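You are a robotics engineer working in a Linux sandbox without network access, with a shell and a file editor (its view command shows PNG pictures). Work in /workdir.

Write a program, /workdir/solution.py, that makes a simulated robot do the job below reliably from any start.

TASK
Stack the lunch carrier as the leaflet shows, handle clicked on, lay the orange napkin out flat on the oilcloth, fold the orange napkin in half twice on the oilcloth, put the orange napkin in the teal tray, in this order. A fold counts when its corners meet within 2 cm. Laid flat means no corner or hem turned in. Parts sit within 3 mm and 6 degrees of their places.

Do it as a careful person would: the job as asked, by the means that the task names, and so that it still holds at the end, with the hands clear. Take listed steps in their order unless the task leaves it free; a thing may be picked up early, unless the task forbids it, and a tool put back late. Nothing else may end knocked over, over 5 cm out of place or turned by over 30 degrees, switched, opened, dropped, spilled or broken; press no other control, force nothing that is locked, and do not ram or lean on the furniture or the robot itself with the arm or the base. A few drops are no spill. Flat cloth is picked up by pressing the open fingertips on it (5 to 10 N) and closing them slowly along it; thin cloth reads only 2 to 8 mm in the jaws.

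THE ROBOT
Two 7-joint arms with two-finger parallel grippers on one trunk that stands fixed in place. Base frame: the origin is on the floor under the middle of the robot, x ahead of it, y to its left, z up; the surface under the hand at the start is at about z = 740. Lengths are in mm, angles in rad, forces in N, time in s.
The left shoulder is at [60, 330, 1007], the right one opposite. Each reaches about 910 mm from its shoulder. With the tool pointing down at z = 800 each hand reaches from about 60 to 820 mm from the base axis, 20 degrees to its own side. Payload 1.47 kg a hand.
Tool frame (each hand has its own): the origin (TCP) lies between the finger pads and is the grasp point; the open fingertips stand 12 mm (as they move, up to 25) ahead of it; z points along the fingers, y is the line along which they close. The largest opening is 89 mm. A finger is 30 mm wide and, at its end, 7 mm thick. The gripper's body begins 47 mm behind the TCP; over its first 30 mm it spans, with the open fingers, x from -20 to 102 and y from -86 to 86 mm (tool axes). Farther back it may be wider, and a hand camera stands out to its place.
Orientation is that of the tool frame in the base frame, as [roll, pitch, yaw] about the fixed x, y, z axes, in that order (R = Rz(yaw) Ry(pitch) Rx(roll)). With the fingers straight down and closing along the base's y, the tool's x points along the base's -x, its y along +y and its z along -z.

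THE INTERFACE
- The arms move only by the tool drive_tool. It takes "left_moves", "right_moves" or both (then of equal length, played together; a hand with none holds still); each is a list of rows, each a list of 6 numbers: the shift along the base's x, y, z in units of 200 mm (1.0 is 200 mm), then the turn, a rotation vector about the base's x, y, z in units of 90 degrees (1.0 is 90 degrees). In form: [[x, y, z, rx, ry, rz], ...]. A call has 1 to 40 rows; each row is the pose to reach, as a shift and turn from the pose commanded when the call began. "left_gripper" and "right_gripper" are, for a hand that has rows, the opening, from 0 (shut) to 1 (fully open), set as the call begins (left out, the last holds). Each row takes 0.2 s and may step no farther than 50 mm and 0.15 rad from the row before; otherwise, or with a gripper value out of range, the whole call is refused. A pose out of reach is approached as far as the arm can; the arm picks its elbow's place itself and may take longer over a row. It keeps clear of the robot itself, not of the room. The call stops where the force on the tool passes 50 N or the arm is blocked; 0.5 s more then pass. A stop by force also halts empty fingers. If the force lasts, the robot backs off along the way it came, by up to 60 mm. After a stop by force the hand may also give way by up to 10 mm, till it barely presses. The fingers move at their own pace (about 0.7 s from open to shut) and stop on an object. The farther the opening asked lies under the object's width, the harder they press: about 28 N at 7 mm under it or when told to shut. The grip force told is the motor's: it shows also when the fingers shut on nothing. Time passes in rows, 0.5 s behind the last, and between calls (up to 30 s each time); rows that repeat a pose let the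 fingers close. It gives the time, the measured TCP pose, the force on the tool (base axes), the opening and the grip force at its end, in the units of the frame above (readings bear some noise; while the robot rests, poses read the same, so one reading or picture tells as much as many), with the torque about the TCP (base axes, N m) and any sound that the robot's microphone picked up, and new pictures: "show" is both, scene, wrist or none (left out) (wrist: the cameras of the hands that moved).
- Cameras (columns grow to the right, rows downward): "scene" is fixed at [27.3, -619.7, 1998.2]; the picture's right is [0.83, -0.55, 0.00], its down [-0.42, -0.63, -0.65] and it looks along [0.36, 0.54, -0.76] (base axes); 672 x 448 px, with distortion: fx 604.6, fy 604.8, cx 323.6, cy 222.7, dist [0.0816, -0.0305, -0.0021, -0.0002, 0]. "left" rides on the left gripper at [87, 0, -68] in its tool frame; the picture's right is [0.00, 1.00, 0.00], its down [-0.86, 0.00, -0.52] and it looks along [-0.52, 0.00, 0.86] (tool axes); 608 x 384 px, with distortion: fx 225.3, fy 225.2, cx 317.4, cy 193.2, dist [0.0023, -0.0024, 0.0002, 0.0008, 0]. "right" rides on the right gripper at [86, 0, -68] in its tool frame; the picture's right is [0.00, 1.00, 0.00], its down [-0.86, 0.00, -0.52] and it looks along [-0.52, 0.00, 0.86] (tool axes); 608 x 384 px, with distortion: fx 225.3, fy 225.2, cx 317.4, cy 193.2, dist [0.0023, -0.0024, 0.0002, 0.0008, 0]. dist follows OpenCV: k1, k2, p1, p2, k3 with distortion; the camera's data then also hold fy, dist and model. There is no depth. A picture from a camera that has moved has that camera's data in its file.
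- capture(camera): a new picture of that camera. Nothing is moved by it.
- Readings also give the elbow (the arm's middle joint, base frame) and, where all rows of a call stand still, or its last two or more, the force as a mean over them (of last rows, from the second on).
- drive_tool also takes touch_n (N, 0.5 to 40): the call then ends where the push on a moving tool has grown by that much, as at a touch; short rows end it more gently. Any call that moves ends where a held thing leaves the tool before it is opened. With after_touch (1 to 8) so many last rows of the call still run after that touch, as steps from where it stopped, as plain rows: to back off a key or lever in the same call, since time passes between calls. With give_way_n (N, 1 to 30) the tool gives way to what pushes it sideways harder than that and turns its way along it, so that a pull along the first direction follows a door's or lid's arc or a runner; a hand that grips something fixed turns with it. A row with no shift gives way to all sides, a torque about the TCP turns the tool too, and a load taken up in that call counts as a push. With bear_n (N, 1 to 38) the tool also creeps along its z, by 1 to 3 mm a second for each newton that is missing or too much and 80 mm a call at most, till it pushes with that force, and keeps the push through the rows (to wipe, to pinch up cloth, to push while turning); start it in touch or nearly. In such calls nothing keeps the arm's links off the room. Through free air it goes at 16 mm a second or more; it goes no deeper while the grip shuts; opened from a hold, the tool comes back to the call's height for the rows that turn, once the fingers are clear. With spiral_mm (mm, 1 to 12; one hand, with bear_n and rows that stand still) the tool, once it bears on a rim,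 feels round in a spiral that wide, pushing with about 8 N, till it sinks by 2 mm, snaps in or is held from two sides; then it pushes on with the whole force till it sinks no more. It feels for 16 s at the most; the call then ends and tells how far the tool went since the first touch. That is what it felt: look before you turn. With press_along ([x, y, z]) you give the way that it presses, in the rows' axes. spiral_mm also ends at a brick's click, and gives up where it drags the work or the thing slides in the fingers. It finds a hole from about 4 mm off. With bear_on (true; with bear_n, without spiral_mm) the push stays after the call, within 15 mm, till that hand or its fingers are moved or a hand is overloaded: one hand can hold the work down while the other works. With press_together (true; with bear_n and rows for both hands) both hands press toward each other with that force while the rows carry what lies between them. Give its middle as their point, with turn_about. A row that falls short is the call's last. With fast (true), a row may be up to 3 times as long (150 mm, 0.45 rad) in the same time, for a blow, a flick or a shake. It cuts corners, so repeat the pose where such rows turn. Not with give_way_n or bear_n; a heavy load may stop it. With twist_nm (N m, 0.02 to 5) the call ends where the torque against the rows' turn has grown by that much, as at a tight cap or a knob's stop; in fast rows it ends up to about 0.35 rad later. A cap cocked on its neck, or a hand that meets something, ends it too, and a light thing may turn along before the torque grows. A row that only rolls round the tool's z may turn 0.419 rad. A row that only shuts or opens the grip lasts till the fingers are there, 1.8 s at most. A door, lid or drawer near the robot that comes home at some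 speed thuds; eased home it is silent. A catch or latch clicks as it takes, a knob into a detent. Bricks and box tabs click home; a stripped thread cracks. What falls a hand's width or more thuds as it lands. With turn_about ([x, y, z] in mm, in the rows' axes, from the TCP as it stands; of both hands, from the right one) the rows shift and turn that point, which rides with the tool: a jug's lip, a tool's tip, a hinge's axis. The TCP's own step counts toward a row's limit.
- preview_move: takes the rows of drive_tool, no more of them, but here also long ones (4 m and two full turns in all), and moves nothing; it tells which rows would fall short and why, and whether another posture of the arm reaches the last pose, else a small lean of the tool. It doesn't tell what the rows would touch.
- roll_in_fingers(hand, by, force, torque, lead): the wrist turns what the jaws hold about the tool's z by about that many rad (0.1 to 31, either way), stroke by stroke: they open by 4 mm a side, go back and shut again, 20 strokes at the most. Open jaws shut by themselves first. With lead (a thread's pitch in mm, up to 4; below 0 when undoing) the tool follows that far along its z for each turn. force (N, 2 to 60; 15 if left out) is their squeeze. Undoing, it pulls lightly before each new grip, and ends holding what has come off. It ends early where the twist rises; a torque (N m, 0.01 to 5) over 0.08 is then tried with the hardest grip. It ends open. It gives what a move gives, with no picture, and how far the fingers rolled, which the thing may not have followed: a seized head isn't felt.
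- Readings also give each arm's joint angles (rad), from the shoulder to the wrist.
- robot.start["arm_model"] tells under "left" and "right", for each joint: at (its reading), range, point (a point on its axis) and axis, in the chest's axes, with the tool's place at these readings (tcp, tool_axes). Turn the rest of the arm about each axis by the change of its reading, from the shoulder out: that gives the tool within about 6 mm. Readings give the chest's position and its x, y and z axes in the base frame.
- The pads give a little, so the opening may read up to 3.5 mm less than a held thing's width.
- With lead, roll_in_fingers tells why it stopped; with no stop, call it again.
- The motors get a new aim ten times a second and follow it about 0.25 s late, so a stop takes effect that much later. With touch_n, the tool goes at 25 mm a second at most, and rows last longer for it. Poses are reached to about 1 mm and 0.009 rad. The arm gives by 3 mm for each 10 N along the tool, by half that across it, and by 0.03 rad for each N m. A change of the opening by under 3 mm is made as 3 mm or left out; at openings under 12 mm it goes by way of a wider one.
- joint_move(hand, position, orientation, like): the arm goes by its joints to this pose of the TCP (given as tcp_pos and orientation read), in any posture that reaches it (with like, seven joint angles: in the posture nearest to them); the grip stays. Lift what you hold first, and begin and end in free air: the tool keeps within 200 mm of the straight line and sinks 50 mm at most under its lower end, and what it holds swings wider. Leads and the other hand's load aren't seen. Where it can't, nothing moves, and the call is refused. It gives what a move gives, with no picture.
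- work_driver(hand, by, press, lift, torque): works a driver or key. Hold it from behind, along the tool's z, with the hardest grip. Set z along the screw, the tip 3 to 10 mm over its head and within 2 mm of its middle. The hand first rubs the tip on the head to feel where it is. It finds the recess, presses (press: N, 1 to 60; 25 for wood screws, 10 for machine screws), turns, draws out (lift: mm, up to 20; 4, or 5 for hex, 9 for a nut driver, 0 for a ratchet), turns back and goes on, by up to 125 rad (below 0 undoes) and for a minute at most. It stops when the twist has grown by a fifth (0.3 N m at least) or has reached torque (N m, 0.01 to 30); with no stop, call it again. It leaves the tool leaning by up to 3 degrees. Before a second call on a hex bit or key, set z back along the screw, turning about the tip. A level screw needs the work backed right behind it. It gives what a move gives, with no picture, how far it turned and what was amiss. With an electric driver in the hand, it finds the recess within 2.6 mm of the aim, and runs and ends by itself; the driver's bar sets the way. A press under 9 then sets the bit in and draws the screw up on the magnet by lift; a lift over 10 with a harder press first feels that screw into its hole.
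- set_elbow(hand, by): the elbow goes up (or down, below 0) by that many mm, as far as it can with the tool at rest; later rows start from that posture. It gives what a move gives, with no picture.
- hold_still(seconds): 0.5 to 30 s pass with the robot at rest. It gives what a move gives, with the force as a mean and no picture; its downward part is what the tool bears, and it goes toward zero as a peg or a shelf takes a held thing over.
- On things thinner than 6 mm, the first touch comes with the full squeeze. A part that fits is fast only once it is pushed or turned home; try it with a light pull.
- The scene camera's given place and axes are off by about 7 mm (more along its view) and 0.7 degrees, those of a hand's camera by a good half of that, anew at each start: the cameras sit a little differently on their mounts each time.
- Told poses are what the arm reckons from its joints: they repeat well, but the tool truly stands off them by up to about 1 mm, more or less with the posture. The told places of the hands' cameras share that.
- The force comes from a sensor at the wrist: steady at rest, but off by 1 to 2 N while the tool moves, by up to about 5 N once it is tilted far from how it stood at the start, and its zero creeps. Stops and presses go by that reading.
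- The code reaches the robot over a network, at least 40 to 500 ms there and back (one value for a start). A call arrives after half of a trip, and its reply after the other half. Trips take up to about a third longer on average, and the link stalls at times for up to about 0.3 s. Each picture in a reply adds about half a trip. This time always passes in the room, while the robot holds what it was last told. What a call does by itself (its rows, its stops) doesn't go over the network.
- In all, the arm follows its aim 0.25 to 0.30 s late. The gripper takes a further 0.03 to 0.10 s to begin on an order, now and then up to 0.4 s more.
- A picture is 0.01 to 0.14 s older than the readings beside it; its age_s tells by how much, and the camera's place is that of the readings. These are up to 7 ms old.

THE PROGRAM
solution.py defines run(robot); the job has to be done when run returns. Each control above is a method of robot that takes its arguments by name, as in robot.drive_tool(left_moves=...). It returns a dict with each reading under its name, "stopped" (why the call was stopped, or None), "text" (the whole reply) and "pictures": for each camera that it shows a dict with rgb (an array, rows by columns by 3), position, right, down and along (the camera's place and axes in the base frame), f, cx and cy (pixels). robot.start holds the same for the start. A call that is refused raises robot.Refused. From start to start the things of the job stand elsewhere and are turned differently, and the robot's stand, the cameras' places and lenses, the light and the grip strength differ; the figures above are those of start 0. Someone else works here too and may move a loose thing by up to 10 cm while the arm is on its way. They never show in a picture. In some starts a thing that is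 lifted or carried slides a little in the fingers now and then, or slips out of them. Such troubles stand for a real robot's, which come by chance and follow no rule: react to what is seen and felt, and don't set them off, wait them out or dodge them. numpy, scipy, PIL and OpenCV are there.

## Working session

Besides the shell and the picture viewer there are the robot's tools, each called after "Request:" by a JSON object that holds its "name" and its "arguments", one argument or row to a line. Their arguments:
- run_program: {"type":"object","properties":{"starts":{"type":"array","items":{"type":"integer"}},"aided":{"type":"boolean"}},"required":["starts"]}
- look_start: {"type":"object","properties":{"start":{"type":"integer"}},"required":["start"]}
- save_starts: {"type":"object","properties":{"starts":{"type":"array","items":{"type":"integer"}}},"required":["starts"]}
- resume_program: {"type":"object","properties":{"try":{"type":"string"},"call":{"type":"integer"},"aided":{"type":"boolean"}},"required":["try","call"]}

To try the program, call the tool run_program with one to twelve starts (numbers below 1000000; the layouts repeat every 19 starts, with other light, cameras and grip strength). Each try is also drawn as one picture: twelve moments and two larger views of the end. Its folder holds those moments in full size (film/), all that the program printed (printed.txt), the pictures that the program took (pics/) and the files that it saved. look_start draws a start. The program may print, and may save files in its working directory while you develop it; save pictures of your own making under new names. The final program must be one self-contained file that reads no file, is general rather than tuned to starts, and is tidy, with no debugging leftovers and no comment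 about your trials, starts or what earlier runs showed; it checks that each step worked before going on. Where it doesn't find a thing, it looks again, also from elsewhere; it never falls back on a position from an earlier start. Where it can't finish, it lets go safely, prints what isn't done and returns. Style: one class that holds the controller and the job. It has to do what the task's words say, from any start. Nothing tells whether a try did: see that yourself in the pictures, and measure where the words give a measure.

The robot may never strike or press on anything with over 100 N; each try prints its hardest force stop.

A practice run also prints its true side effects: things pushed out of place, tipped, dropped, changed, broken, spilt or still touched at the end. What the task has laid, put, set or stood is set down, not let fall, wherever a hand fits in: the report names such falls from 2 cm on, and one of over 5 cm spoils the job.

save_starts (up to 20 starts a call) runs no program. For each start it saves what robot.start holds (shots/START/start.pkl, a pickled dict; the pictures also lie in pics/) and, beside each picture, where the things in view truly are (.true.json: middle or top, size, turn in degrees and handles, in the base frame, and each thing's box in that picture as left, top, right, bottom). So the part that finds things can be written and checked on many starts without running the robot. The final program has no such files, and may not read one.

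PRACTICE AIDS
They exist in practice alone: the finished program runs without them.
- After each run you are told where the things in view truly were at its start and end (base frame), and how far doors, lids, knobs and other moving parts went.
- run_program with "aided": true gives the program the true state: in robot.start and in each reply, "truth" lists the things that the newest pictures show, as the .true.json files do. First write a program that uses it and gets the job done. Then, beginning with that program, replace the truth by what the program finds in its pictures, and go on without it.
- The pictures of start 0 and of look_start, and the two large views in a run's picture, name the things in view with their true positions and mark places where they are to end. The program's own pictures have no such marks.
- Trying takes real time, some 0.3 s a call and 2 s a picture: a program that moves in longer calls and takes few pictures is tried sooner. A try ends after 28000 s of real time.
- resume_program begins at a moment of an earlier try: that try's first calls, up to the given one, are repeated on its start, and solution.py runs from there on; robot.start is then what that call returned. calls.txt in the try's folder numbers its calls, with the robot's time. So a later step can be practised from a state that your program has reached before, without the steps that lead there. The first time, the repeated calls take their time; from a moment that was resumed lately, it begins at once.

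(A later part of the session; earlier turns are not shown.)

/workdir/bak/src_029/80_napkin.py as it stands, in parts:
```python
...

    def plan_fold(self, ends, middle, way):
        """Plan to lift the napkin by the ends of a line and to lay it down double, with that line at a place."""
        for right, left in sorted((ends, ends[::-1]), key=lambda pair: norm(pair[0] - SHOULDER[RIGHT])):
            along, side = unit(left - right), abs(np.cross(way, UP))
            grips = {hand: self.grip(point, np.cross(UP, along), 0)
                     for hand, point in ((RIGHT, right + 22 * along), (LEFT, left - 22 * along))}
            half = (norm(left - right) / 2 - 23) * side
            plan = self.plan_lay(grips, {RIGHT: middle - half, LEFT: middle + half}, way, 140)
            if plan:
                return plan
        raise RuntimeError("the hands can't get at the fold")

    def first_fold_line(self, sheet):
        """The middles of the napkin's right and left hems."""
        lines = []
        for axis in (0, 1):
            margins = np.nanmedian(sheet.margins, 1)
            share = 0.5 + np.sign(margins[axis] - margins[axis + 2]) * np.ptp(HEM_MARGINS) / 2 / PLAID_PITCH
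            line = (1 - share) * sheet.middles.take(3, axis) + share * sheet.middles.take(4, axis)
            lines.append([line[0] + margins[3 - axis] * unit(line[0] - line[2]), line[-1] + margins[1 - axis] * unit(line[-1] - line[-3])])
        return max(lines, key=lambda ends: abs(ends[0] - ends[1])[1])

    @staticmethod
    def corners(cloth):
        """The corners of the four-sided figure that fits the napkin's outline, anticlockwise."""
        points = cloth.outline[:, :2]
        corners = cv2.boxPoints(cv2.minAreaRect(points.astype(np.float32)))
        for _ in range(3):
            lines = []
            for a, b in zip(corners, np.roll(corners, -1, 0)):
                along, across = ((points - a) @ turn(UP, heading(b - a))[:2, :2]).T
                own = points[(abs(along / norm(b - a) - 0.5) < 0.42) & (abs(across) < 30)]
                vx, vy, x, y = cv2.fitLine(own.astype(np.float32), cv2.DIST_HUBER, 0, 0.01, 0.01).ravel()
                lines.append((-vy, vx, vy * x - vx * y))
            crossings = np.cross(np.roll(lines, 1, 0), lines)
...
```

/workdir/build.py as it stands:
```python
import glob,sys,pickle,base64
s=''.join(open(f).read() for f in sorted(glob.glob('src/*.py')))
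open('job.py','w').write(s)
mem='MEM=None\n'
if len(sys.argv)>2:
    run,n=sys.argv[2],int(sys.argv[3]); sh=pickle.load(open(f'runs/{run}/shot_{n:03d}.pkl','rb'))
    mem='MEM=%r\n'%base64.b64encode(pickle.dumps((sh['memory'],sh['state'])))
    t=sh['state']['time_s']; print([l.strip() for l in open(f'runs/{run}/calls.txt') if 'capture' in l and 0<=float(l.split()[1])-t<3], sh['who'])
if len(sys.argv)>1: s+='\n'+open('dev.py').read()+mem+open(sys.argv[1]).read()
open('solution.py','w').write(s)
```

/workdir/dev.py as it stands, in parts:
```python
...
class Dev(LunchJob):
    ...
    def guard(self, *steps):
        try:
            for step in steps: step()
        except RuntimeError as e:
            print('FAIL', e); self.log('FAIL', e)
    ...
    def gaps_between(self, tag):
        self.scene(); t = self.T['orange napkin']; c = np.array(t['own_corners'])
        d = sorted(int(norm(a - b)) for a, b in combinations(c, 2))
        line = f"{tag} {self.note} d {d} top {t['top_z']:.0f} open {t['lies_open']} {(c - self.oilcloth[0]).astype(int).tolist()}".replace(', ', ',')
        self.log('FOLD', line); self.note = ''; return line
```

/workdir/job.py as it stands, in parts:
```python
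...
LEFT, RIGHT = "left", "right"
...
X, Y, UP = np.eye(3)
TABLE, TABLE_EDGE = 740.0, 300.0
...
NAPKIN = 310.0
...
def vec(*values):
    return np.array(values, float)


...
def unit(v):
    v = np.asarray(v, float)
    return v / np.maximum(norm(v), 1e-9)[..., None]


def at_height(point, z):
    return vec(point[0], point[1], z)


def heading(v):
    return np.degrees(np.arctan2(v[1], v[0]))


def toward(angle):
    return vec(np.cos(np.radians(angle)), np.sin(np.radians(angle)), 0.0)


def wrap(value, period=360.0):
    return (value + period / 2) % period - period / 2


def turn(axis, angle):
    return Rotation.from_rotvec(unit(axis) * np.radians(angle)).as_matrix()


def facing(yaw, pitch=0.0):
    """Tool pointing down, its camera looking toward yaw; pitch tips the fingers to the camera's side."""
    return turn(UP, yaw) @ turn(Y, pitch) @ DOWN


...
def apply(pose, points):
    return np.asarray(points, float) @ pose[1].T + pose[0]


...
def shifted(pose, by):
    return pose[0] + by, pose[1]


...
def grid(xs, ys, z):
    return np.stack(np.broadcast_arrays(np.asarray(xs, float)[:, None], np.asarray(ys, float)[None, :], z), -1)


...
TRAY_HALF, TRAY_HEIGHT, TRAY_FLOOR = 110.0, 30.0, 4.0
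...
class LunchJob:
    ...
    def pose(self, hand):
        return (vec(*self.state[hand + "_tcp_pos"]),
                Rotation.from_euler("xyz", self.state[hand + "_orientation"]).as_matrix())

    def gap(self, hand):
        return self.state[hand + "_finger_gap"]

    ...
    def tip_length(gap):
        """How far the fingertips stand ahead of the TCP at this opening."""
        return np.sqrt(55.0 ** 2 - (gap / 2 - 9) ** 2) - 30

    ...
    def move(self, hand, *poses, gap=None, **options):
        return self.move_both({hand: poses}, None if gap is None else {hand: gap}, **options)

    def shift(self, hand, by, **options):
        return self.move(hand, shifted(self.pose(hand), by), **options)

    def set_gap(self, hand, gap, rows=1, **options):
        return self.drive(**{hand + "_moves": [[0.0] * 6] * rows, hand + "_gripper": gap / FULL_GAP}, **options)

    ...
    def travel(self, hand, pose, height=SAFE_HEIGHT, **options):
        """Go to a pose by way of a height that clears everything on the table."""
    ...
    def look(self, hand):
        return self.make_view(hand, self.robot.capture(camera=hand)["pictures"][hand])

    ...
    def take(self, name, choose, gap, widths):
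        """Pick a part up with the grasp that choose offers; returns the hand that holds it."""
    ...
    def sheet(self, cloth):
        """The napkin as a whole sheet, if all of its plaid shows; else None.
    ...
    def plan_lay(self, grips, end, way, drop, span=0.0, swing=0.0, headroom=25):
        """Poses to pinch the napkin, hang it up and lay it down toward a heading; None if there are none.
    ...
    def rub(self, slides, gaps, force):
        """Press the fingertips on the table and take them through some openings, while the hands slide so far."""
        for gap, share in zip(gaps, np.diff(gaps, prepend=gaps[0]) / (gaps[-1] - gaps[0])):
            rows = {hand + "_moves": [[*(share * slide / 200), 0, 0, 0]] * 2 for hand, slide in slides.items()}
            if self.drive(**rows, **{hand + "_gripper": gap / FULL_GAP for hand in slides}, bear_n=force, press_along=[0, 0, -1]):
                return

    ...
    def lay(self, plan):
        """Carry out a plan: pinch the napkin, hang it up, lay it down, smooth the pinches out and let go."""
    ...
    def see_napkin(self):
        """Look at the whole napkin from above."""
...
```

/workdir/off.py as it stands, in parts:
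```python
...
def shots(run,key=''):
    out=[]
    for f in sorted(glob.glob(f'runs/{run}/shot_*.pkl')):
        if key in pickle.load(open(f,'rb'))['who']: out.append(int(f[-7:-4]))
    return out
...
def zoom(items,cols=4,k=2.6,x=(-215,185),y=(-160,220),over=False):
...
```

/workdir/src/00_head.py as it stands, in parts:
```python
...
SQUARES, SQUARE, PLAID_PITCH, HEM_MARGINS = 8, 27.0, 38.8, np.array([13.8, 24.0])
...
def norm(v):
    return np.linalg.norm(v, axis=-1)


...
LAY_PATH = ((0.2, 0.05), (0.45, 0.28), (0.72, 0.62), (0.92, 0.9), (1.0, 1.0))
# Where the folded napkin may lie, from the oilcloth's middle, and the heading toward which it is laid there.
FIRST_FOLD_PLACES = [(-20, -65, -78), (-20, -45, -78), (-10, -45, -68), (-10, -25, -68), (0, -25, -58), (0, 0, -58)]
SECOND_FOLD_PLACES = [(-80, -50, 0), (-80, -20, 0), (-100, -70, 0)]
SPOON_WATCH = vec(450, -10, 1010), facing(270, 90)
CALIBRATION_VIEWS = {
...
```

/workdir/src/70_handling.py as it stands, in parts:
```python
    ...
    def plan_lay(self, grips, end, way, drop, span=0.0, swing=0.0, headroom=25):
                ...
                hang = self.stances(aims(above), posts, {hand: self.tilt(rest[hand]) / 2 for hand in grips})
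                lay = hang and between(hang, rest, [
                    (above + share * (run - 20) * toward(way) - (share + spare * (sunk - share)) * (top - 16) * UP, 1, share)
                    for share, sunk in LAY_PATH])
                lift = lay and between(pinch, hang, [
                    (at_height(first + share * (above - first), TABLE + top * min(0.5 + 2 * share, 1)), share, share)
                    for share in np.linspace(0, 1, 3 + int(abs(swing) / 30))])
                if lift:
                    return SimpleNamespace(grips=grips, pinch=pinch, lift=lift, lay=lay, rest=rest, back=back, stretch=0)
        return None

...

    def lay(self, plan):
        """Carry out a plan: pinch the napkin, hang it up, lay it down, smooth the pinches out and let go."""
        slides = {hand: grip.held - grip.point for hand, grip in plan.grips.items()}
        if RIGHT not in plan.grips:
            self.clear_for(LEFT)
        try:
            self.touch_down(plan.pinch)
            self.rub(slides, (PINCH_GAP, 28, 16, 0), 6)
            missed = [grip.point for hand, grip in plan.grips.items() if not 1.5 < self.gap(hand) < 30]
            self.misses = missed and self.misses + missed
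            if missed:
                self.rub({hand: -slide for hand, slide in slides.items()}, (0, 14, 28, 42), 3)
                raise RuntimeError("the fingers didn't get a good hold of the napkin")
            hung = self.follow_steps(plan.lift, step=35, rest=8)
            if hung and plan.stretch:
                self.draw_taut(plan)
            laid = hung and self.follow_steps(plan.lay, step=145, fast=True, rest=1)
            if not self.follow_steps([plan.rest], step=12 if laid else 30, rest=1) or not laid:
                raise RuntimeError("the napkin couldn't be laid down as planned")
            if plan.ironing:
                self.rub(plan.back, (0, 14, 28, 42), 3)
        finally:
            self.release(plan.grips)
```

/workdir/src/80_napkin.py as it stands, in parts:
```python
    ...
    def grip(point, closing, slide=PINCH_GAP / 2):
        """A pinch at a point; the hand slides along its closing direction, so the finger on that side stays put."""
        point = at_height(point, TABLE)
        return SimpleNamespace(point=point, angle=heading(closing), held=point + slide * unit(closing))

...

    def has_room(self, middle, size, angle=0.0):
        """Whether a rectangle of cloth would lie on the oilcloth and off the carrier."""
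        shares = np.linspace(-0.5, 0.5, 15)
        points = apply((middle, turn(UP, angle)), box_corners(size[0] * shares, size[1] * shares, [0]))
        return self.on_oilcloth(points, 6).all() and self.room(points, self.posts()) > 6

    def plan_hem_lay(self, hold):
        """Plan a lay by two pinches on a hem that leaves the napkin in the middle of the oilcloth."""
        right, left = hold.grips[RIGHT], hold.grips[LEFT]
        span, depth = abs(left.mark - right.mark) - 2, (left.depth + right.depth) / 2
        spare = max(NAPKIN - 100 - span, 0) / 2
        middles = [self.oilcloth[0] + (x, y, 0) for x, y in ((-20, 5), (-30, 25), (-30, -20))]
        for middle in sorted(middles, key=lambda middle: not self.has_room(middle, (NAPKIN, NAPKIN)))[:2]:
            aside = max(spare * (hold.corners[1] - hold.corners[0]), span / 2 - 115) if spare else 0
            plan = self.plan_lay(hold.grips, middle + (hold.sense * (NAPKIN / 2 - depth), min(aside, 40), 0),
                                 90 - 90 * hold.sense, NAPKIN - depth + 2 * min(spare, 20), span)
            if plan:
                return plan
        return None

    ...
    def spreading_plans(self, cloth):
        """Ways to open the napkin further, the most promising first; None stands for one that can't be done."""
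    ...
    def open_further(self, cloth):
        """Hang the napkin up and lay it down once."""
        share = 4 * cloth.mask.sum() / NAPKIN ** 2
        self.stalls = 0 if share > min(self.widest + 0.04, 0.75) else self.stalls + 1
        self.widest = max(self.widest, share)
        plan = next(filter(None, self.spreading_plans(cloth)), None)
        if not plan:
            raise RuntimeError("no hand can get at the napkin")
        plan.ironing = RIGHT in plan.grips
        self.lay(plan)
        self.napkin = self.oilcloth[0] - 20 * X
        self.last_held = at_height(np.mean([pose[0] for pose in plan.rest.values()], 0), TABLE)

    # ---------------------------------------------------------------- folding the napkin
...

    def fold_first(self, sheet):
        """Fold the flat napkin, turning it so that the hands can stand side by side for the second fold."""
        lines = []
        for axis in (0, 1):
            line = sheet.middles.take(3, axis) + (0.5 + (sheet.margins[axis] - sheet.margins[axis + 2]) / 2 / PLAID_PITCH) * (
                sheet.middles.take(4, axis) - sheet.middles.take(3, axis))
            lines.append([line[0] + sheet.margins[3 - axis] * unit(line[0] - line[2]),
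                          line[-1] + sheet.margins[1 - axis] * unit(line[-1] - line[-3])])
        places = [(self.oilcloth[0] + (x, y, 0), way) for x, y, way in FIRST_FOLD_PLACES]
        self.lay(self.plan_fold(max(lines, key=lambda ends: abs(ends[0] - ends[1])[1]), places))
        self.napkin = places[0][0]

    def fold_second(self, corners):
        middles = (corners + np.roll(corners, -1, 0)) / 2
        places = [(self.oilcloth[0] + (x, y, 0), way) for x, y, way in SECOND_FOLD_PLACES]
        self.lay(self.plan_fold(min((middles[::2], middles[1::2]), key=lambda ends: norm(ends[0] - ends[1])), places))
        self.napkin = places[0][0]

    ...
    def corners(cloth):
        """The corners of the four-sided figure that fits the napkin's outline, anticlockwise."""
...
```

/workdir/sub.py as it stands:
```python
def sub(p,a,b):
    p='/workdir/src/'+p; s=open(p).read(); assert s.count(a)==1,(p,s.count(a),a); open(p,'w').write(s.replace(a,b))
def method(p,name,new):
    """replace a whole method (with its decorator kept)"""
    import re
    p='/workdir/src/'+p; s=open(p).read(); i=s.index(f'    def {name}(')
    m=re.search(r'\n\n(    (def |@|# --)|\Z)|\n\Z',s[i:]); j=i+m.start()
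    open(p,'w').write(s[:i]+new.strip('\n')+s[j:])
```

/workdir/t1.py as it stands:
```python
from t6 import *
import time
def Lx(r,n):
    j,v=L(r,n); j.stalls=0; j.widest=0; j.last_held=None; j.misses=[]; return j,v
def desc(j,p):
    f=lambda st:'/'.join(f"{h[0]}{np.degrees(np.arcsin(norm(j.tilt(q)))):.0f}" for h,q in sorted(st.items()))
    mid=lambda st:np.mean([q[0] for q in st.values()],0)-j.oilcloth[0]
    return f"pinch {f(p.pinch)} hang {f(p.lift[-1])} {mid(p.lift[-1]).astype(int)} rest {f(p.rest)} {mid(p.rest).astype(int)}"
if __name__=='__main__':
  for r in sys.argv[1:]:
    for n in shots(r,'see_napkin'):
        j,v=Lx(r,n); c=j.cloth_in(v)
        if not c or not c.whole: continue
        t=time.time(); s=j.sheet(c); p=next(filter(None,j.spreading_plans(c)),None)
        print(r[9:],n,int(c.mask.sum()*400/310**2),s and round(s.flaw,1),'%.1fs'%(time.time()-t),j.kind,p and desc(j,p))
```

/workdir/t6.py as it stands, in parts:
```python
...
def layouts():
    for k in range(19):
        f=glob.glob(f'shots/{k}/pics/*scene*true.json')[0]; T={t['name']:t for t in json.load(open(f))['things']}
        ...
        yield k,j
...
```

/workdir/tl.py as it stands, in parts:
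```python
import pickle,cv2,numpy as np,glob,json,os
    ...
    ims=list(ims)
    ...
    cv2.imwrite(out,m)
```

```bash
cd /workdir && python - <<'EOF'
from sub import *
sub('80_napkin.py','spare = max(NAPKIN - 100 - span, 0) / 2','spare = 0 if all(hold.corners) else max(NAPKIN - 100 - span, 0) / 2')
open('src/80_napkin.py','a').write('''
    def put_in_tray(self, corners):
        """Carry the folded napkin by the middle of an edge, and lay it into the tray."""
        middles = (corners + np.roll(corners, -1, 0)) / 2
        for middle, way in product(sorted(middles, key=lambda middle: -middle @ toward(self.edge)), (90, 0)):
            inward, way = unit(corners.mean(0) - middle), way + heading(self.tray[1][:, 0])
            end = self.tray[0] + (NAPKIN / 4 - 40) * toward(way) + TRAY_FLOOR * UP
            plan = self.plan_lay({LEFT: self.grip(middle + 27 * inward, inward)}, end, way, 115, swing=wrap(way - heading(-inward)), headroom=50)
            if plan:
                plan.ironing = True
                self.napkin = self.tray[0]
                return self.lay(plan)
        raise RuntimeError("the hand can't get the napkin into the tray")
''')
EOF
cat > t7.py <<'EOF'
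from t1 import *
for k,j in layouts():
    O=j.oilcloth[0]; out=[]
    j.lay=lambda p: out.append(p)
    t=time.time()
    for ang in (0,):
        g=grid(np.arange(8)*38.8-135.8+5,np.arange(8)*38.8-135.8+5,0)@turn(UP,ang).T+O+(-20,10,0)
        j.fold_first(SimpleNamespace(middles=g,margins=vec(13.8,13.8,24,24))); p=out[-1]
        a,b=p.rest[RIGHT],p.rest[LEFT]; a,b=[apply(q,24.3*UP) for q in (a,b)]; bar=heading(b-a); mid=at_height((a+b)/2,TABLE)-69.5*toward(bar-90)
        s=f'{k} f1 {desc(j,p)} bar {bar:.0f} {(mid-O)[:2].astype(int)}'
        c=apply((mid,turn(UP,bar)),vec((-155,-78,0),(155,-78,0),(155,78,0),(-155,78,0)))
        try: j.fold_second(c); s+=' f2 '+desc(j,out[-1])
        except RuntimeError as e: s+=str(e)
        j.edge=0; j.put_in_tray(O+vec((-158,-128,0),(-2,-128,0),(-2,28,0),(-158,28,0))); s+=' T '+desc(j,out[-1])
        print(s.replace('  ',' '),'%.1fs'%(time.time()-t))
EOF
python t7.py
```

```text
0 f1 pinch l0/r0 hang l5/r20 [-46 47 191] rest l10/r5 [ -4 -132  30] bar 12 [-20 -65]the hands can't get at the fold T pinch l0 hang l35 [150 218 184] rest l0 [150 357 33] 0.9s
1 f1 pinch l0/r0 hang l15/r15 [-44 49 190] rest l10/r5 [ -4 -132  30] bar 12 [-20 -65]the hands can't get at the fold T pinch l0 hang l5 [147 204 190] rest l5 [147 357 34] 0.7s
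2 f1 pinch l0/r0 hang l15/r15 [-44 49 190] rest l10/r5 [ -4 -132  30] bar 12 [-20 -65]the hands can't get at the fold T pinch l0 hang l5 [147 204 190] rest l5 [147 357 34] 0.7s
3 f1 pinch l0/r0 hang l15/r15 [-44 49 190] rest l10/r5 [ -4 -132  30] bar 12 [-20 -65]the hands can't get at the fold T pinch l0 hang l5 [147 204 190] rest l5 [147 357 34] 0.7s
4 f1 pinch l0/r0 hang l15/r15 [-44 49 190] rest l10/r5 [ -4 -132  30] bar 12 [-20 -65]the hands can't get at the fold T pinch l0 hang l5 [147 204 190] rest l5 [147 357 34] 0.7s
5 f1 pinch l0/r0 hang l15/r15 [-44 49 190] rest l10/r5 [ -4 -132  30] bar 12 [-20 -65]the hands can't get at the fold T pinch l0 hang l5 [147 204 190] rest l5 [147 357 34] 0.7s
6 f1 pinch l0/r0 hang l5/r20 [-46 47 191] rest l10/r5 [ -4 -132  30] bar 12 [-20 -65]the hands can't get at the fold T pinch l0 hang l35 [150 218 184] rest l0 [150 357 33] 0.8s
7 f1 pinch l0/r0 hang l5/r15 [-45 47 190] rest l5/r5 [ -5 -132  30] bar 12 [-20 -65]the hands can't get at the fold T pinch l0 hang l0 [150 204 189] rest l0 [150 357 33] 1.2s
8 f1 pinch l0/r0 hang l15/r10 [-44 51 190] rest l5/r10 [ -6 -133  30] bar 12 [-19 -64]the hands can't get at the fold T pinch l0 hang l5 [147 204 190] rest l5 [147 357 34] 0.7s
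9 f1 pinch l0/r0 hang l15/r15 [-44 49 190] rest l10/r5 [ -4 -132  30] bar 12 [-20 -65]the hands can't get at the fold T pinch l0 hang l5 [147 204 190] rest l5 [147 357 34] 0.7s
10 f1 pinch l0/r0 hang l15/r15 [-44 49 190] rest l10/r5 [ -4 -132  30] bar 12 [-20 -65]the hands can't get at the fold T pinch l0 hang l5 [147 204 190] rest l5 [147 357 34] 0.7s
11 f1 pinch l0/r0 hang l5/r15 [-45 47 190] rest l5/r5 [ -5 -132  30] bar 12 [-20 -65]the hands can't get at the fold T pinch l0 hang l0 [150 204 189] rest l0 [150 357 33] 0.8s
12 f1 pinch l0/r0 hang l15/r15 [-44 49 190] rest l10/r5 [ -4 -132  30] bar 12 [-20 -65]the hands can't get at the fold T pinch l0 hang l5 [147 204 190] rest l5 [147 357 34] 0.7s
13 f1 pinch l0/r0 hang l5/r20 [-46 47 191] rest l10/r5 [ -4 -132  30] bar 12 [-20 -65]the hands can't get at the fold T pinch l0 hang l35 [150 218 184] rest l0 [150 357 33] 0.7s
14 f1 pinch l0/r0 hang l15/r15 [-44 49 190] rest l10/r5 [ -4 -132  30] bar 12 [-20 -65]the hands can't get at the fold T pinch l0 hang l5 [147 204 190] rest l5 [147 357 34] 0.7s
15 f1 pinch l0/r0 hang l5/r15 [-45 47 190] rest l5/r5 [ -5 -132  30] bar 12 [-20 -65]the hands can't get at the fold T pinch l0 hang l0 [150 204 189] rest l0 [150 357 33] 1.1sTraceback (most recent call last):
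  File "/workdir/t7.py", line 8, in <module>
    j.fold_first(SimpleNamespace(middles=g,margins=vec(13.8,13.8,24,24))); p=out[-1]
    ~~~~~~~~~~~~^^^^^^^^^^^^^^^^^^^^^^^^^^^^^^^^^^^^^^^^^^^^^^^^^^^^^^^^^
  File "/workdir/job.py", line 1768, in fold_first
    self.lay(self.plan_fold(max(lines, key=lambda ends: abs(ends[0] - ends[1])[1]), places))
             ~~~~~~~~~~~~~~^^^^^^^^^^^^^^^^^^^^^^^^^^^^^^^^^^^^^^^^^^^^^^^^^^^^^^^^^^^^^^^^
  File "/workdir/job.py", line 1757, in plan_fold
    raise RuntimeError("the hands can't get at the fold")
RuntimeError: the hands can't get at the fold
```

```bash
cd /workdir && python - <<'EOF'
from sub import *
sub('00_head.py','''# Where the folded napkin may lie, from the oilcloth's middle, and the heading toward which it is laid there.
FIRST_FOLD_PLACES = [(-20, -65, -78), (-20, -45, -78), (-10, -45, -68), (-10, -25, -68), (0, -25, -58), (0, 0, -58)]
SECOND_FOLD_PLACES = [(-80, -50, 0), (-80, -20, 0), (-100, -70, 0)]
''','')
method('80_napkin.py','has_room','''
    def beside_carrier(self, x, room, limits):
        """A place so far ahead of the oilcloth's middle and so far left of the carrier, within limits on either side."""
        posts = self.posts()
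        return self.oilcloth[0] + (x, np.clip((posts[:, 1] + posts[:, 2]).max() + room - self.oilcloth[0][1], *limits), 0)
''')
sub('80_napkin.py','''        middles = [self.oilcloth[0] + (x, y, 0) for x, y in ((-20, 5), (-30, 25), (-30, -20))]
        for middle in sorted(middles, key=lambda middle: not self.has_room(middle, (NAPKIN, NAPKIN)))[:2]:
''','''        for middle in (self.beside_carrier(-20, 205, (0, 28)), self.beside_carrier(-30, 225, (0, 28))):
''')
method('80_napkin.py','plan_fold','''
    def plan_fold(self, ends, middle, way):
        """Plan to lift the napkin by the ends of a line and to lay it down double, round a place and toward a heading."""
        right, left = sorted(ends, key=lambda point: point @ toward(70))
        along = unit(left - right)
        grips = {hand: self.grip(point, np.cross(UP, along), 0)
                 for hand, point in ((RIGHT, right + 22 * along), (LEFT, left - 22 * along))}
        return self.plan_lay(grips, middle + (NAPKIN / 4 - 8) * toward(way), way, 140, norm(left - right) - 46)

    def first_fold_plans(self, sheet):
        """Folds that turn the napkin so that the hands can stand side by side for the second one."""
        lines = []
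        for axis in (0, 1):
            share = 0.5 + (sheet.margins[axis] - sheet.margins[axis + 2]) / 2 / PLAID_PITCH
            line = (1 - share) * sheet.middles.take(3, axis) + share * sheet.middles.take(4, axis)
            lines.append([line[0] + sheet.margins[3 - axis] * unit(line[0] - line[2]),
                          line[-1] + sheet.margins[1 - axis] * unit(line[-1] - line[-3])])
        for room, way in product((195, 215, 175), (-84, -94, -74)):
            middle = self.beside_carrier(-18, room, (-60, 75))
            if all(any(self.second_fold_plans(middle + off * Y + np.outer((-1, 1), toward(way)) * NAPKIN / 4)) for off in (-8, 8)):
                yield self.plan_fold(max(lines, key=lambda ends: abs(ends[0] - ends[1])[1]), middle, way)

    def second_fold_plans(self, ends):
        for x, room in ((-75, 195), (-95, 175), (-75, 215)):
            yield self.plan_fold(ends, self.beside_carrier(x, room, (-60, 75)), 0)

    def lay_by(self, plans, ironing):
        """Carry out the first of some plans that can be done."""
        plan = next(filter(None, plans), None)
        if not plan:
            raise RuntimeError("the hands can't get at the napkin")
        self.lay(plan, ironing)
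        self.napkin = plan.middle
''')
method('80_napkin.py','fold_first','''
    def fold_first(self, sheet):
        self.lay_by(self.first_fold_plans(sheet), False)
''')
method('80_napkin.py','fold_second','''
    def fold_second(self, corners):
        middles = (corners + np.roll(corners, -1, 0)) / 2
        self.lay_by(self.second_fold_plans(min((middles[::2], middles[1::2]), key=lambda ends: norm(ends[0] - ends[1]))), False)
''')
sub('80_napkin.py','''        plan = next(filter(None, self.spreading_plans(cloth)), None)
        if not plan:
            raise RuntimeError("no hand can get at the napkin")
        plan.ironing = RIGHT in plan.grips
        self.lay(plan)
        self.napkin = self.oilcloth[0] - 20 * X
        self.last_held = at_height(np.mean([pose[0] for pose in plan.rest.values()], 0), TABLE)
''','''        self.lay_by(self.spreading_plans(cloth), True)
''')
sub('80_napkin.py','        self.napkin = plan.middle\n','        self.napkin, self.last_held = plan.middle, plan.end\n')
sub('80_napkin.py','''                plan.ironing = True
                self.napkin = self.tray[0]
                return self.lay(plan)''','''                return self.lay_by([plan], True)''')
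sub('70_handling.py','return SimpleNamespace(grips=grips, pinch=pinch, lift=lift, lay=lay, rest=rest, back=back, stretch=0)','''return SimpleNamespace(grips=grips, pinch=pinch, lift=lift, lay=lay, rest=rest, back=back, stretch=0,
                                           end=end, middle=end - min(drop / 2, 140) * toward(way))''')
sub('70_handling.py','def lay(self, plan):','def lay(self, plan, ironing):')
sub('70_handling.py','if plan.ironing:','if ironing:')
s=open('t7.py').read()
s=s.replace('lambda p: out','lambda p,i: out').replace('+O+(-20,10,0)','+j.beside_carrier(-20,205,(0,28))').replace("    for ang in (0,):","    if k not in (0,1,6,7,8,9,11,12,13,16): continue\n    for ang in (0,):")
open('t7.py','w').write(s)
EOF
python t7.py
```

```text
0 f1 pinch l0/r0 hang l25/r25 [-32 119 191] rest l10/r5 [ -9 -67 30] bar 6 [-18  1] f2 pinch l10/r10 hang l5/r10 [-192  0 190] rest l10/r10 [-5 1 31] T pinch l0 hang l35 [150 218 184] rest l0 [150 357 33] 1.4s
1 f1 pinch l0/r0 hang l15/r25 [-32 101 189] rest l10/r5 [ -9 -82 30] bar 6 [-18 -13] f2 pinch l5/r15 hang l10/r10 [-192  -8 191] rest l5/r15 [ -5 -10 31] T pinch l0 hang l5 [147 204 190] rest l5 [147 357 34] 1.0s
6 f1 pinch l0/r0 hang l20/r20 [-32 111 188] rest l10/r5 [ -9 -74 30] bar 6 [-18 -5] f2 pinch l15/r5 hang l10/r5 [-193  -8 190] rest l15/r5 [-5 -7 31] T pinch l0 hang l35 [150 218 184] rest l0 [150 357 33] 1.2s
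7 f1 pinch l0/r0 hang l15/r20 [-33 95 190] rest l10/r5 [ -9 -91 30] bar 6 [-18 -22] f2 pinch l15/r5 hang l10/r5 [-192 -25 190] rest l15/r5 [ -5 -24 31] T pinch l0 hang l0 [150 204 189] rest l0 [150 357 33] 1.3s
8 f1 pinch l0/r0 hang l10/r25 [-34 93 190] rest l5/r10 [-11 -91 30] bar 6 [-17 -21] f2 pinch l15/r5 hang l10/r5 [-192 -25 190] rest l15/r5 [ -5 -24 31] T pinch l0 hang l5 [147 204 190] rest l5 [147 357 34] 1.2s
9 f1 pinch l0/r0 hang l5/r40 [-14 118 188] rest l5/r10 [-23 -62 30] bar -4 [-17  6] f2 pinch l10/r15 hang l10/r10 [-213 -11 191] rest l5/r15 [-25 -13 31] T pinch l0 hang l5 [147 204 190] rest l5 [147 357 34] 1.6s
11 f1 pinch l0/r0 hang l30/r20 [-31 139 190] rest l10/r5 [ -9 -49 30] bar 6 [-18 19] f2 pinch l15/r5 hang l10/r5 [-192  16 190] rest l15/r5 [-5 17 31] T pinch l0 hang l0 [150 204 189] rest l0 [150 357 33] 1.3s
12 f1 pinch l0/r0 hang l15/r25 [-32 95 189] rest l10/r5 [ -9 -88 30] bar 6 [-18 -19] f2 pinch l5/r15 hang l10/r10 [-192 -14 191] rest l5/r15 [ -5 -16 31] T pinch l0 hang l5 [147 204 190] rest l5 [147 357 34] 0.9s
13 f1 pinch l0/r0 hang l20/r20 [-32 128 188] rest l10/r5 [ -9 -57 30] bar 6 [-18 11] f2 pinch l10/r10 hang l10/r10 [-192  11 191] rest l10/r10 [-5 11 31] T pinch l0 hang l35 [150 218 184] rest l0 [150 357 33] 1.1s
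16 f1 pinch l0/r10 hang l25/r25 [-36 171 191] rest l10/r0 [-13 -15 30] bar 6 [-22 53] f2 pinch l10/r10 hang l5/r10 [-192  52 190] rest l10/r10 [-5 53 31] T pinch l0 hang l0 [150 204 189] rest l0 [150 357 33] 1.4s
```

```bash
cd /workdir && cat > exp.py <<'EOF'
def run(robot):
    j=Dev(robot); O=j.oilcloth[0]; j.edge=0
    def main():
        c=j.see_napkin(); j.note=''
        j.fold_first(j.sheet(c)); print(j.gaps_between('f1'))
        c=j.see_napkin(); k=j.corners(c); print(norm(k-np.roll(k,1,0)))
        j.fold_second(k); print(j.gaps_between('f2'))
        c=j.see_napkin(); k=j.corners(c); print(norm(k-np.roll(k,1,0)))
        j.put_in_tray(k); print(j.gaps_between('tray')); j.see_napkin()
    j.guard(main)
EOF
python build.py exp.py 028_start6 18
```

```text
['188 311.9 s capture'] see_napkin/look_down/look_at
```

Request:
{"name": "resume_program", "arguments": {
  "try": "028_start6",
  "call": 188,
  "aided": true
}}

```text
start 6: the program ran to its end; ended at 416 s after 59 calls; force stops 0; side effects: none; picture: runs/030_start6/film.png
truly, at the start (base frame, mm): lunch carrier middle [548.0, -13.0, 835.0], turned -88.0 degrees; red lunch pot middle [391.0, -13.0, 767.0], turned -91.0 degrees; yellow lunch pot middle [700.0, -21.0, 767.0], turned -85.0 degrees; carrier lid middle [385.0, -178.0, 754.0], turned -93.0 degrees; lunch spoon middle [677.0, -214.0, 746.0], turned 94.0 degrees; carrier handle middle [663.0, -146.0, 755.0], turned 8.0 degrees; orange napkin middle [472.0, 577.0, 762.0], its own corners [[507.0, 579.0, 741.0], [477.0, 460.0, 741.0], [522.0, 566.0, 766.0], [403.0, 708.0, 754.0]], 20% lying open; oilcloth top [540.0, 270.0, 740.0], turned -90.0 degrees; lunch tray top [690.0, 590.0, 744.0], turned -90.0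 degrees; red stave middle [568.0, -317.0, 814.0], turned -90.0 degrees; blue stave middle [614.0, -317.0, 814.0], turned -90.0 degrees
truly, at the end (base frame, mm): lunch carrier middle [548.0, -13.0, 835.0], turned -88.0 degrees; red lunch pot middle [391.0, -13.0, 767.0], turned -91.0 degrees; yellow lunch pot middle [700.0, -21.0, 767.0], turned -85.0 degrees; carrier lid middle [385.0, -178.0, 754.0], turned -93.0 degrees; lunch spoon middle [677.0, -214.0, 746.0], turned 94.0 degrees; carrier handle middle [663.0, -146.0, 755.0], turned 8.0 degrees; orange napkin middle [463.0, 241.0, 749.0], its own corners [[427.0, 227.0, 741.0], [434.0, 345.0, 741.0], [402.0, 347.0, 741.0], [349.0, 207.0, 741.0]], 31% lying open; oilcloth top [540.0, 270.0, 740.0], turned -90.0 degrees; lunch tray top [690.0, 590.0, 744.0], turned -90.0 degrees; white stave middle [568.0, -473.0, 814.0], turned -90.0 degrees; blue stave middle [568.0, -395.0, 814.0], turned -90.0 degrees; tension hoop middle [444.0, -383.0, 748.0], turned -60.0 degrees; white stave middle [614.0, -395.0, 814.0], turned -90.0 degrees; red stave middle [568.0, -317.0, 814.0], turned -90.0 degrees; blue stave middle [614.0, -317.0, 814.0], turned -90.0 degrees; red stave middle [660.0, -395.0, 814.0], turned -90.0 degrees
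f1  r2.1/0 l2.1/0 d [10,20,307,311,316,322] top 760 open 0.5 [[139,58,1],[127,75,3],[-181,32,1],[-175,24,1]]
[313.  149.1 308.5 161.7]
f2  r2.1/5 l2.1/15 d [43,82,119,122,143,163] top 784 open 0.29 [[-109,-43,1],[-102,75,1],[-145,73,1],[-189,-63,1]]
[135.9 179.6 175.1 179.8]
FAIL the fingers didn't get a good hold of the napkin
```

```bash
cd /workdir; ./lg 030_start6 | cut -c1-130; python - <<'EOF'
from off import *
ns=shots('030_start6'); print(ns)
zoom([('030_start6',n) for n in ns],cols=len(ns),k=2.4)
EOF
```

```text
[313] look_at/travel l 3 [399.9 298.1 1099.6] F [-0.2 0.1 0.2] gap 0.0
[313] LOOK 000 left see_napkin/look_down/look_at
[319] touch_down/travel l 17 [493.6 431. 1004.2] F [0.1 0. 0.2] gap 39.9
[323] touch_down/travel r 17 [493.7 166.3 1004.3] F [0.1 0.1 -0.3] gap 39.9
[325] touch_down/follow_steps l 9 [493.5 431.2 786. ] F [-0.1 0. 0.1] gap 39.9
[325] touch_down/follow_steps r 9 [493.7 166.1 785.9] F [-0.1 -0.3 0.4] gap 39.9
[327] lay/touch_down l 3 [494.2 431.4 765.5] F [0. 0.2 1. ] gap 39.9 {'touch_n': 3} STOP the force on the tool changed by as much 
[329] lay/touch_down r 3 [493.3 166.7 765.5] F [0. -0.5 1. ] gap 39.9 {'touch_n': 3} STOP the force on the tool changed by as much
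[330] rub/rub l 2 [494.8 431.6 765.3] F [-1.4 -0.2 5.8] gap 40.3 {'bear_n': 6, 'press_along': [0, 0, -1]}
[330] rub/rub r 2 [493.4 166.5 765.3] F [-0.4 -0.7 4.7] gap 39.9 {'bear_n': 6, 'press_along': [0, 0, -1]}
[331] rub/rub l 2 [495.4 432. 766.2] F [-0.9 -0.5 5.9] gap 28.3 {'bear_n': 6, 'press_along': [0, 0, -1]}
[331] rub/rub r 2 [493.9 167.3 766.3] F [-0.9 -0.5 6. ] gap 28.3 {'bear_n': 6, 'press_along': [0, 0, -1]}
[333] rub/rub l 2 [495.4 431.8 766.4] F [-1.4 -0.7 7.5] gap 15.5 {'bear_n': 6, 'press_along': [0, 0, -1]}
[333] rub/rub r 2 [494.1 167.6 766.5] F [-0.3 -0.9 6.2] gap 15.5 {'bear_n': 6, 'press_along': [0, 0, -1]}
[334] rub/rub l 2 [495.8 431.9 766. ] F [-0.7 -0.3 5.4] gap 2.1 {'bear_n': 6, 'press_along': [0, 0, -1]}
[334] rub/rub r 2 [494.1 167.3 766. ] F [-0.1 -0.6 5.9] gap 2.1 {'bear_n': 6, 'press_along': [0, 0, -1]}
[340] lay/follow_steps l 27 [638. 400.9 924.4] F [0. 0.3 0. ] gap 2.1
[340] lay/follow_steps r 27 [374.1 359.1 926.2] F [0.3 -0.3 1.2] gap 2.1
[342] lay/follow_steps l 6 [661.5 230.2 782.5] F [-0.1 0.1 0. ] gap 2.1 {'fast': True}
[342] lay/follow_steps r 6 [393.9 201.6 781.6] F [0.4 -0.3 0.5] gap 2.1 {'fast': True}
[344] lay/follow_steps l 3 [663.1 209.8 771.7] F [-0.1 0.2 0.2] gap 2.1
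[344] lay/follow_steps r 3 [395.8 182. 770.9] F [0.7 -0.2 0.7] gap 2.1
[345] release/follow_steps l 2 [663.1 209.9 771.7] F [0. 0.1 -0.1] gap 43.7
[345] release/follow_steps r 2 [396.1 181.9 770.1] F [0.4 -0.7 0. ] gap 43.7
[347] release/follow_steps l 10 [662.3 210. 1004.5] F [0. -0.1 -0.4] gap 43.7
[347] release/follow_steps r 10 [395.7 181.5 1003.8] F [0.1 -0.5 0.3] gap 43.7
[347] FOLD f1 r2.1/0 l2.1/0 d [10,20,307,311,316,322] top 760 open 0.5 [[139,58,1],[127,75,3],[-181,32,1],[-175,24,1]]
[352] park/travel r 18 [420.3 -480.5 1025.3] F [0.1 -0.2 0.5] gap 43.7
[354] look_at/travel l 8 [429.2 265.4 1100.1] F [-0.2 0.3 0.1] gap 0.0
[354] LOOK 001 left see_napkin/look_down/look_at
[359] touch_down/travel l 18 [517.6 299.6 1007. ] F [-0.2 0.6 0. ] gap 39.9
[363] touch_down/travel r 17 [515.6 180.7 1005.5] F [-0.3 0.2 0.8] gap 39.7
[366] touch_down/follow_steps l 9 [517.4 299. 788.6] F [0. 0.1 0.1] gap 39.9
[366] touch_down/follow_steps r 9 [531.1 198.3 786.8] F [0.1 -0.1 0.6] gap 39.7
[367] lay/touch_down l 3 [517.2 300. 768.9] F [0. 0.6 1.1] gap 39.9 {'touch_n': 3} STOP the force on the tool changed by as much a
[369] lay/touch_down r 3 [530.8 199.1 767. ] F [-0.5 0.9 1.9] gap 39.7 {'touch_n': 3} STOP the force on the tool changed by as muc
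[370] rub/rub l 2 [518. 299.6 768.4] F [-1.9 -0.2 7.7] gap 40.3 {'bear_n': 6, 'press_along': [0, 0, -1]}
[370] rub/rub r 2 [530.8 199. 766.9] F [-0.5 1. 4.4] gap 39.7 {'bear_n': 6, 'press_along': [0, 0, -1]}
[372] rub/rub l 2 [517.8 299.9 769.2] F [-1. -0.3 6.1] gap 27.5 {'bear_n': 6, 'press_along': [0, 0, -1]}
[372] rub/rub r 2 [531.4 199.5 767.3] F [-1.2 0.8 5.9] gap 27.5 {'bear_n': 6, 'press_along': [0, 0, -1]}
[373] rub/rub l 2 [517.4 299.9 769.6] F [-1.4 -0.3 5.9] gap 15.5 {'bear_n': 6, 'press_along': [0, 0, -1]}
[373] rub/rub r 2 [531.1 199.3 767.6] F [-1.5 0.5 6.2] gap 16.4 {'bear_n': 6, 'press_along': [0, 0, -1]}
[375] rub/rub l 2 [517.9 299.8 769. ] F [-0.2 -0.2 5.6] gap 2.1 {'bear_n': 6, 'press_along': [0, 0, -1]}
[375] rub/rub r 2 [531.9 199.1 767. ] F [-0.3 0.2 5.9] gap 2.1 {'bear_n': 6, 'press_along': [0, 0, -1]}
[379] lay/follow_steps l 18 [344.3 309.6 927.2] F [-0.1 0.3 0. ] gap 2.1
[379] lay/follow_steps r 18 [346.4 212.2 926.7] F [0.2 -0.4 0.5] gap 2.1
[381] lay/follow_steps l 6 [513.3 312.3 783.1] F [-0.2 0.3 -0.2] gap 2.1 {'fast': True}
[381] lay/follow_steps r 6 [514.4 213.4 781.6] F [-0.1 -0.2 0.6] gap 2.1 {'fast': True}
[382] lay/follow_steps l 3 [534. 312.4 772.9] F [-0.5 0.4 0.4] gap 2.1
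[382] lay/follow_steps r 3 [534.1 213.5 770.2] F [-0.1 -0.1 0.7] gap 2.1
[384] release/follow_steps l 2 [533.8 312.4 773.2] F [-0.1 0.4 0.1] gap 43.7
[384] release/follow_steps r 2 [534.3 214.3 770.2] F [0. -0.3 0.2] gap 43.3
[387] release/follow_steps l 10 [533.5 311.8 1005.3] F [-0.1 0.2 0. ] gap 43.7
[387] release/follow_steps r 10 [510.6 186.8 1002.4] F [0. 0.1 1. ] gap 43.3
[387] FOLD f2 r2.1/5 l2.1/15 d [43,82,119,122,143,163] top 784 open 0.29 [[-109,-43,1],[-102,75,1],[-145,73,1],[-189,-63,1]]
[391] park/travel r 18 [420. -480.1 1025.4] F [-0.1 0.2 0.5] gap 43.3
[396] look_at/travel l 18 [371.9 264.8 1100.4] F [0.2 0.5 0.1] gap 0.0
[396] LOOK 002 left see_napkin/look_down/look_at
[400] touch_down/travel l 17 [513.1 252. 1004.3] F [0. 0.3 -0.1] gap 39.9
[402] touch_down/follow_steps l 9 [513.1 251.7 786.8] F [0.1 0.3 0.1] gap 39.9
[404] lay/touch_down l 4 [513.5 251.2 777.1] F [0.1 0.3 0.5] gap 39.9 {'touch_n': 3} STOP the force on the tool changed by as much
[405] rub/rub l 2 [512. 251.5 771.5] F [0.1 0.4 0. ] gap 39.9 {'bear_n': 6, 'press_along': [0, 0, -1]}
[407] rub/rub l 2 [507. 252. 767.5] F [0.3 0.2 1.1] gap 26.0 {'bear_n': 6, 'press_along': [0, 0, -1]}
[408] rub/rub l 2 [502.6 251.9 767.1] F [0.7 0.3 4.7] gap 16.0 {'bear_n': 6, 'press_along': [0, 0, -1]}
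[409] rub/rub l 2 [494.2 251.9 766.3] F [1.1 0.2 4. ] gap 0.0 {'bear_n': 6, 'press_along': [0, 0, -1]}
[410] rub/rub l 2 [493.4 252. 766.3] F [0.9 0.2 2.4] gap 0.0 {'bear_n': 3, 'press_along': [0, 0, -1]}
[411] rub/rub l 2 [499.2 252. 767. ] F [-1.4 0.3 4. ] gap 14.1 {'bear_n': 3, 'press_along': [0, 0, -1]}
[412] rub/rub l 2 [506.3 251.7 766.9] F [-1.1 0.1 2.6] gap 28.3 {'bear_n': 3, 'press_along': [0, 0, -1]}
[413] rub/rub l 2 [513. 251.9 766.2] F [-1. 0.5 3.3] gap 42.0 {'bear_n': 3, 'press_along': [0, 0, -1]}
[414] release/follow_steps l 2 [513. 251.9 766.2] F [-1.1 0.5 3.2] gap 42.0
[416] release/follow_steps l 10 [512.7 251.4 1004.1] F [0.2 0.1 -0.5] gap 42.4
[416] FAIL the fingers didn't get a good hold of the napkin
[0, 1, 2]
```

View /workdir/tmp/a.png

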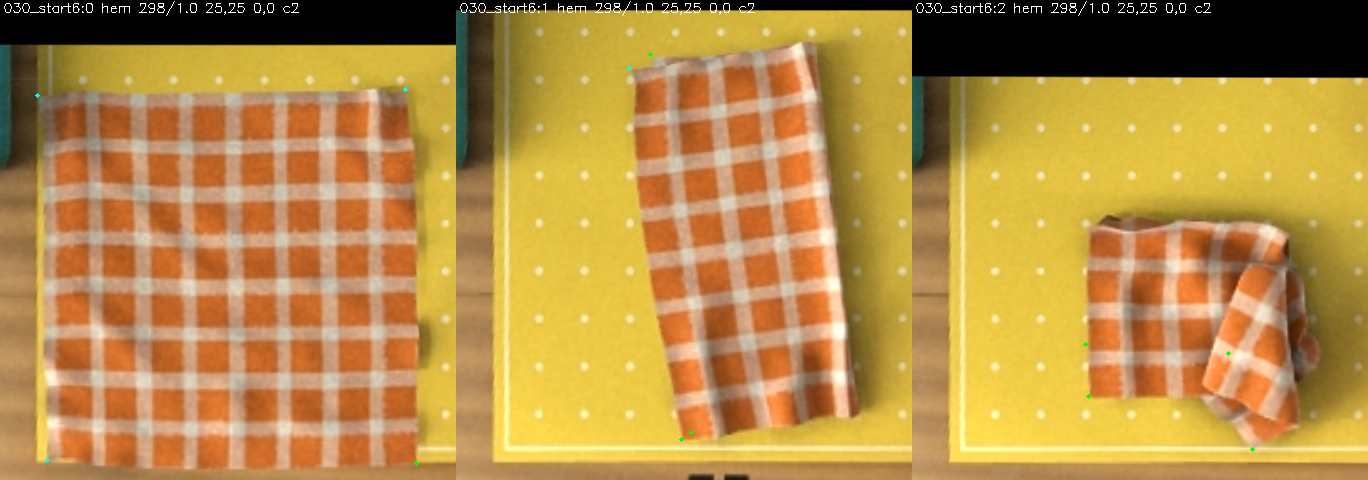

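View /workdir/runs/030_start6/film.png

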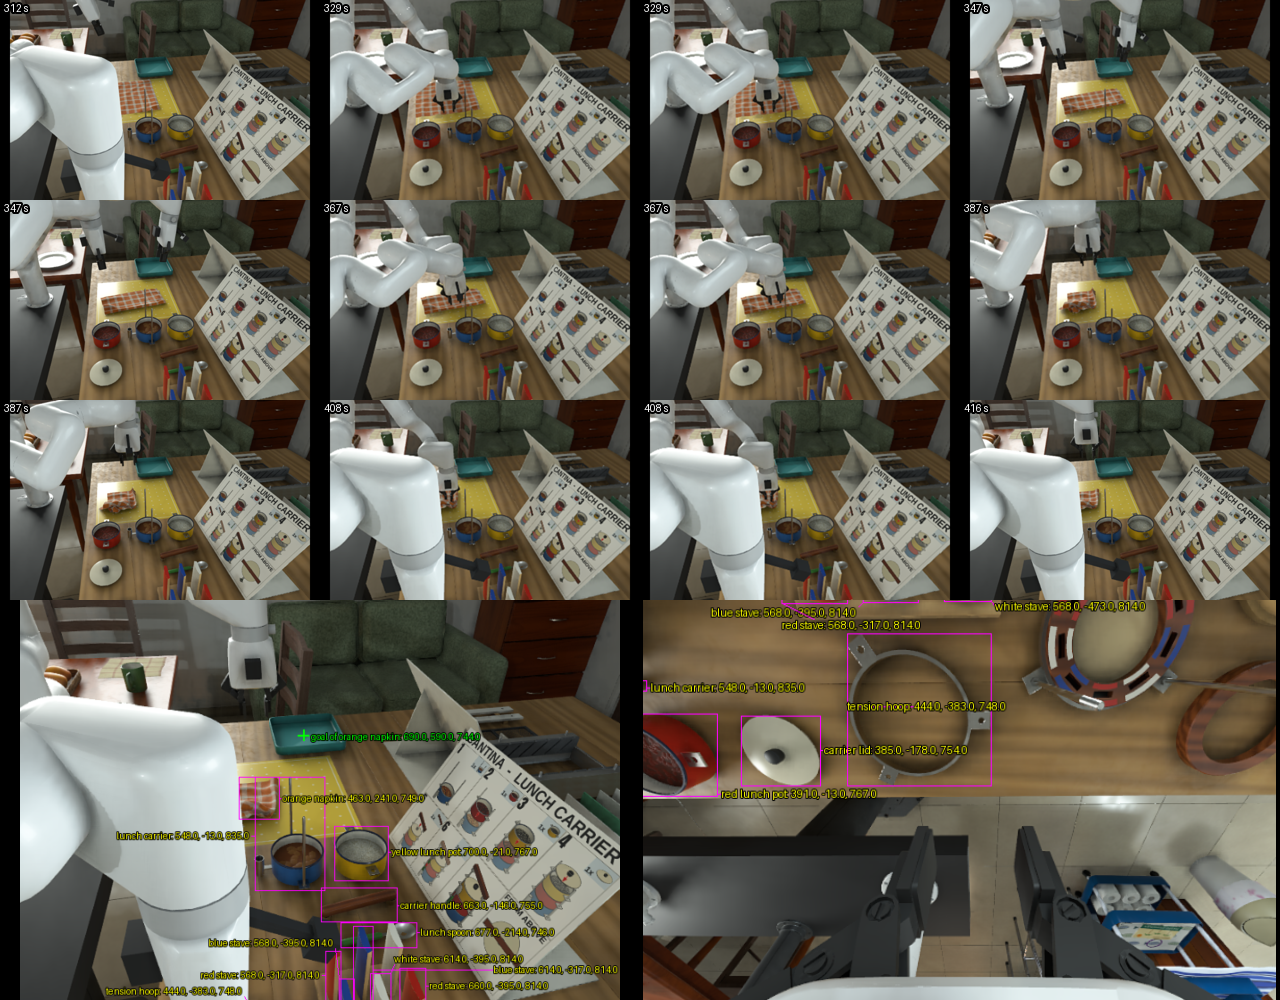

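```bash
cd /workdir && cat > exp.py <<'EOF'
def run(robot):
    j=Dev(robot); O=j.oilcloth[0]
    def main():
        c=j.see_napkin(); k=j.corners(c); mid=k.mean(0); m=(k+np.roll(k,-1,0))/2
        a,b=sorted((m[0]-m[2],m[1]-m[3]),key=lambda v:-norm(v)); a=unit(a)*np.sign(a[0]); b=np.cross(UP,a)
        out=[]
        for n,(u,v,force,gaps) in enumerate([(-100,45,10,(40,28,16,0)),(0,45,16,(40,28,16,0)),(100,45,26,(40,28,16,0)),(-100,-5,3,(40,28,16,0)),(0,-5,10,(64,52,40,28,16,0)),(100,-5,10,(40,0)),(-100,-50,10,(40,28,16,0)),(0,-50,16,(40,28,16,0)),(100,-50,26,(40,28,16,0))]):
            p=mid+u*a+v*b; R=facing(heading(b)); pose=(p-j.tip_length(0)*R[:,2],R)
            j.travel(LEFT,shifted(pose,35*UP),pose[0][2]+45,gap=gaps[0]); j.move(LEFT,shifted(pose,-8*UP),touch_n=3,step=10)
            for _ in range(3):
                j.set_gap(LEFT,gaps[0],4,bear_n=force,press_along=[0,0,-1])
                if j.force(LEFT)[2]>0.8*force: break
            z=j.pose(LEFT)[0][2]; j.rub({LEFT:0*X},gaps,force); out.append((u,v,force,gaps[0],len(gaps),'z%.1f'%z,j.gap(LEFT))); print(out[-1])
            j.look(LEFT); j.rub({LEFT:0*X},gaps[::-1],force); j.shift(LEFT,35*UP)
        j.see_napkin()
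    j.guard(main)
EOF
python build.py exp.py 030_start6 1
```

```text
['211 354.2 s capture'] see_napkin/look_down/look_at
```

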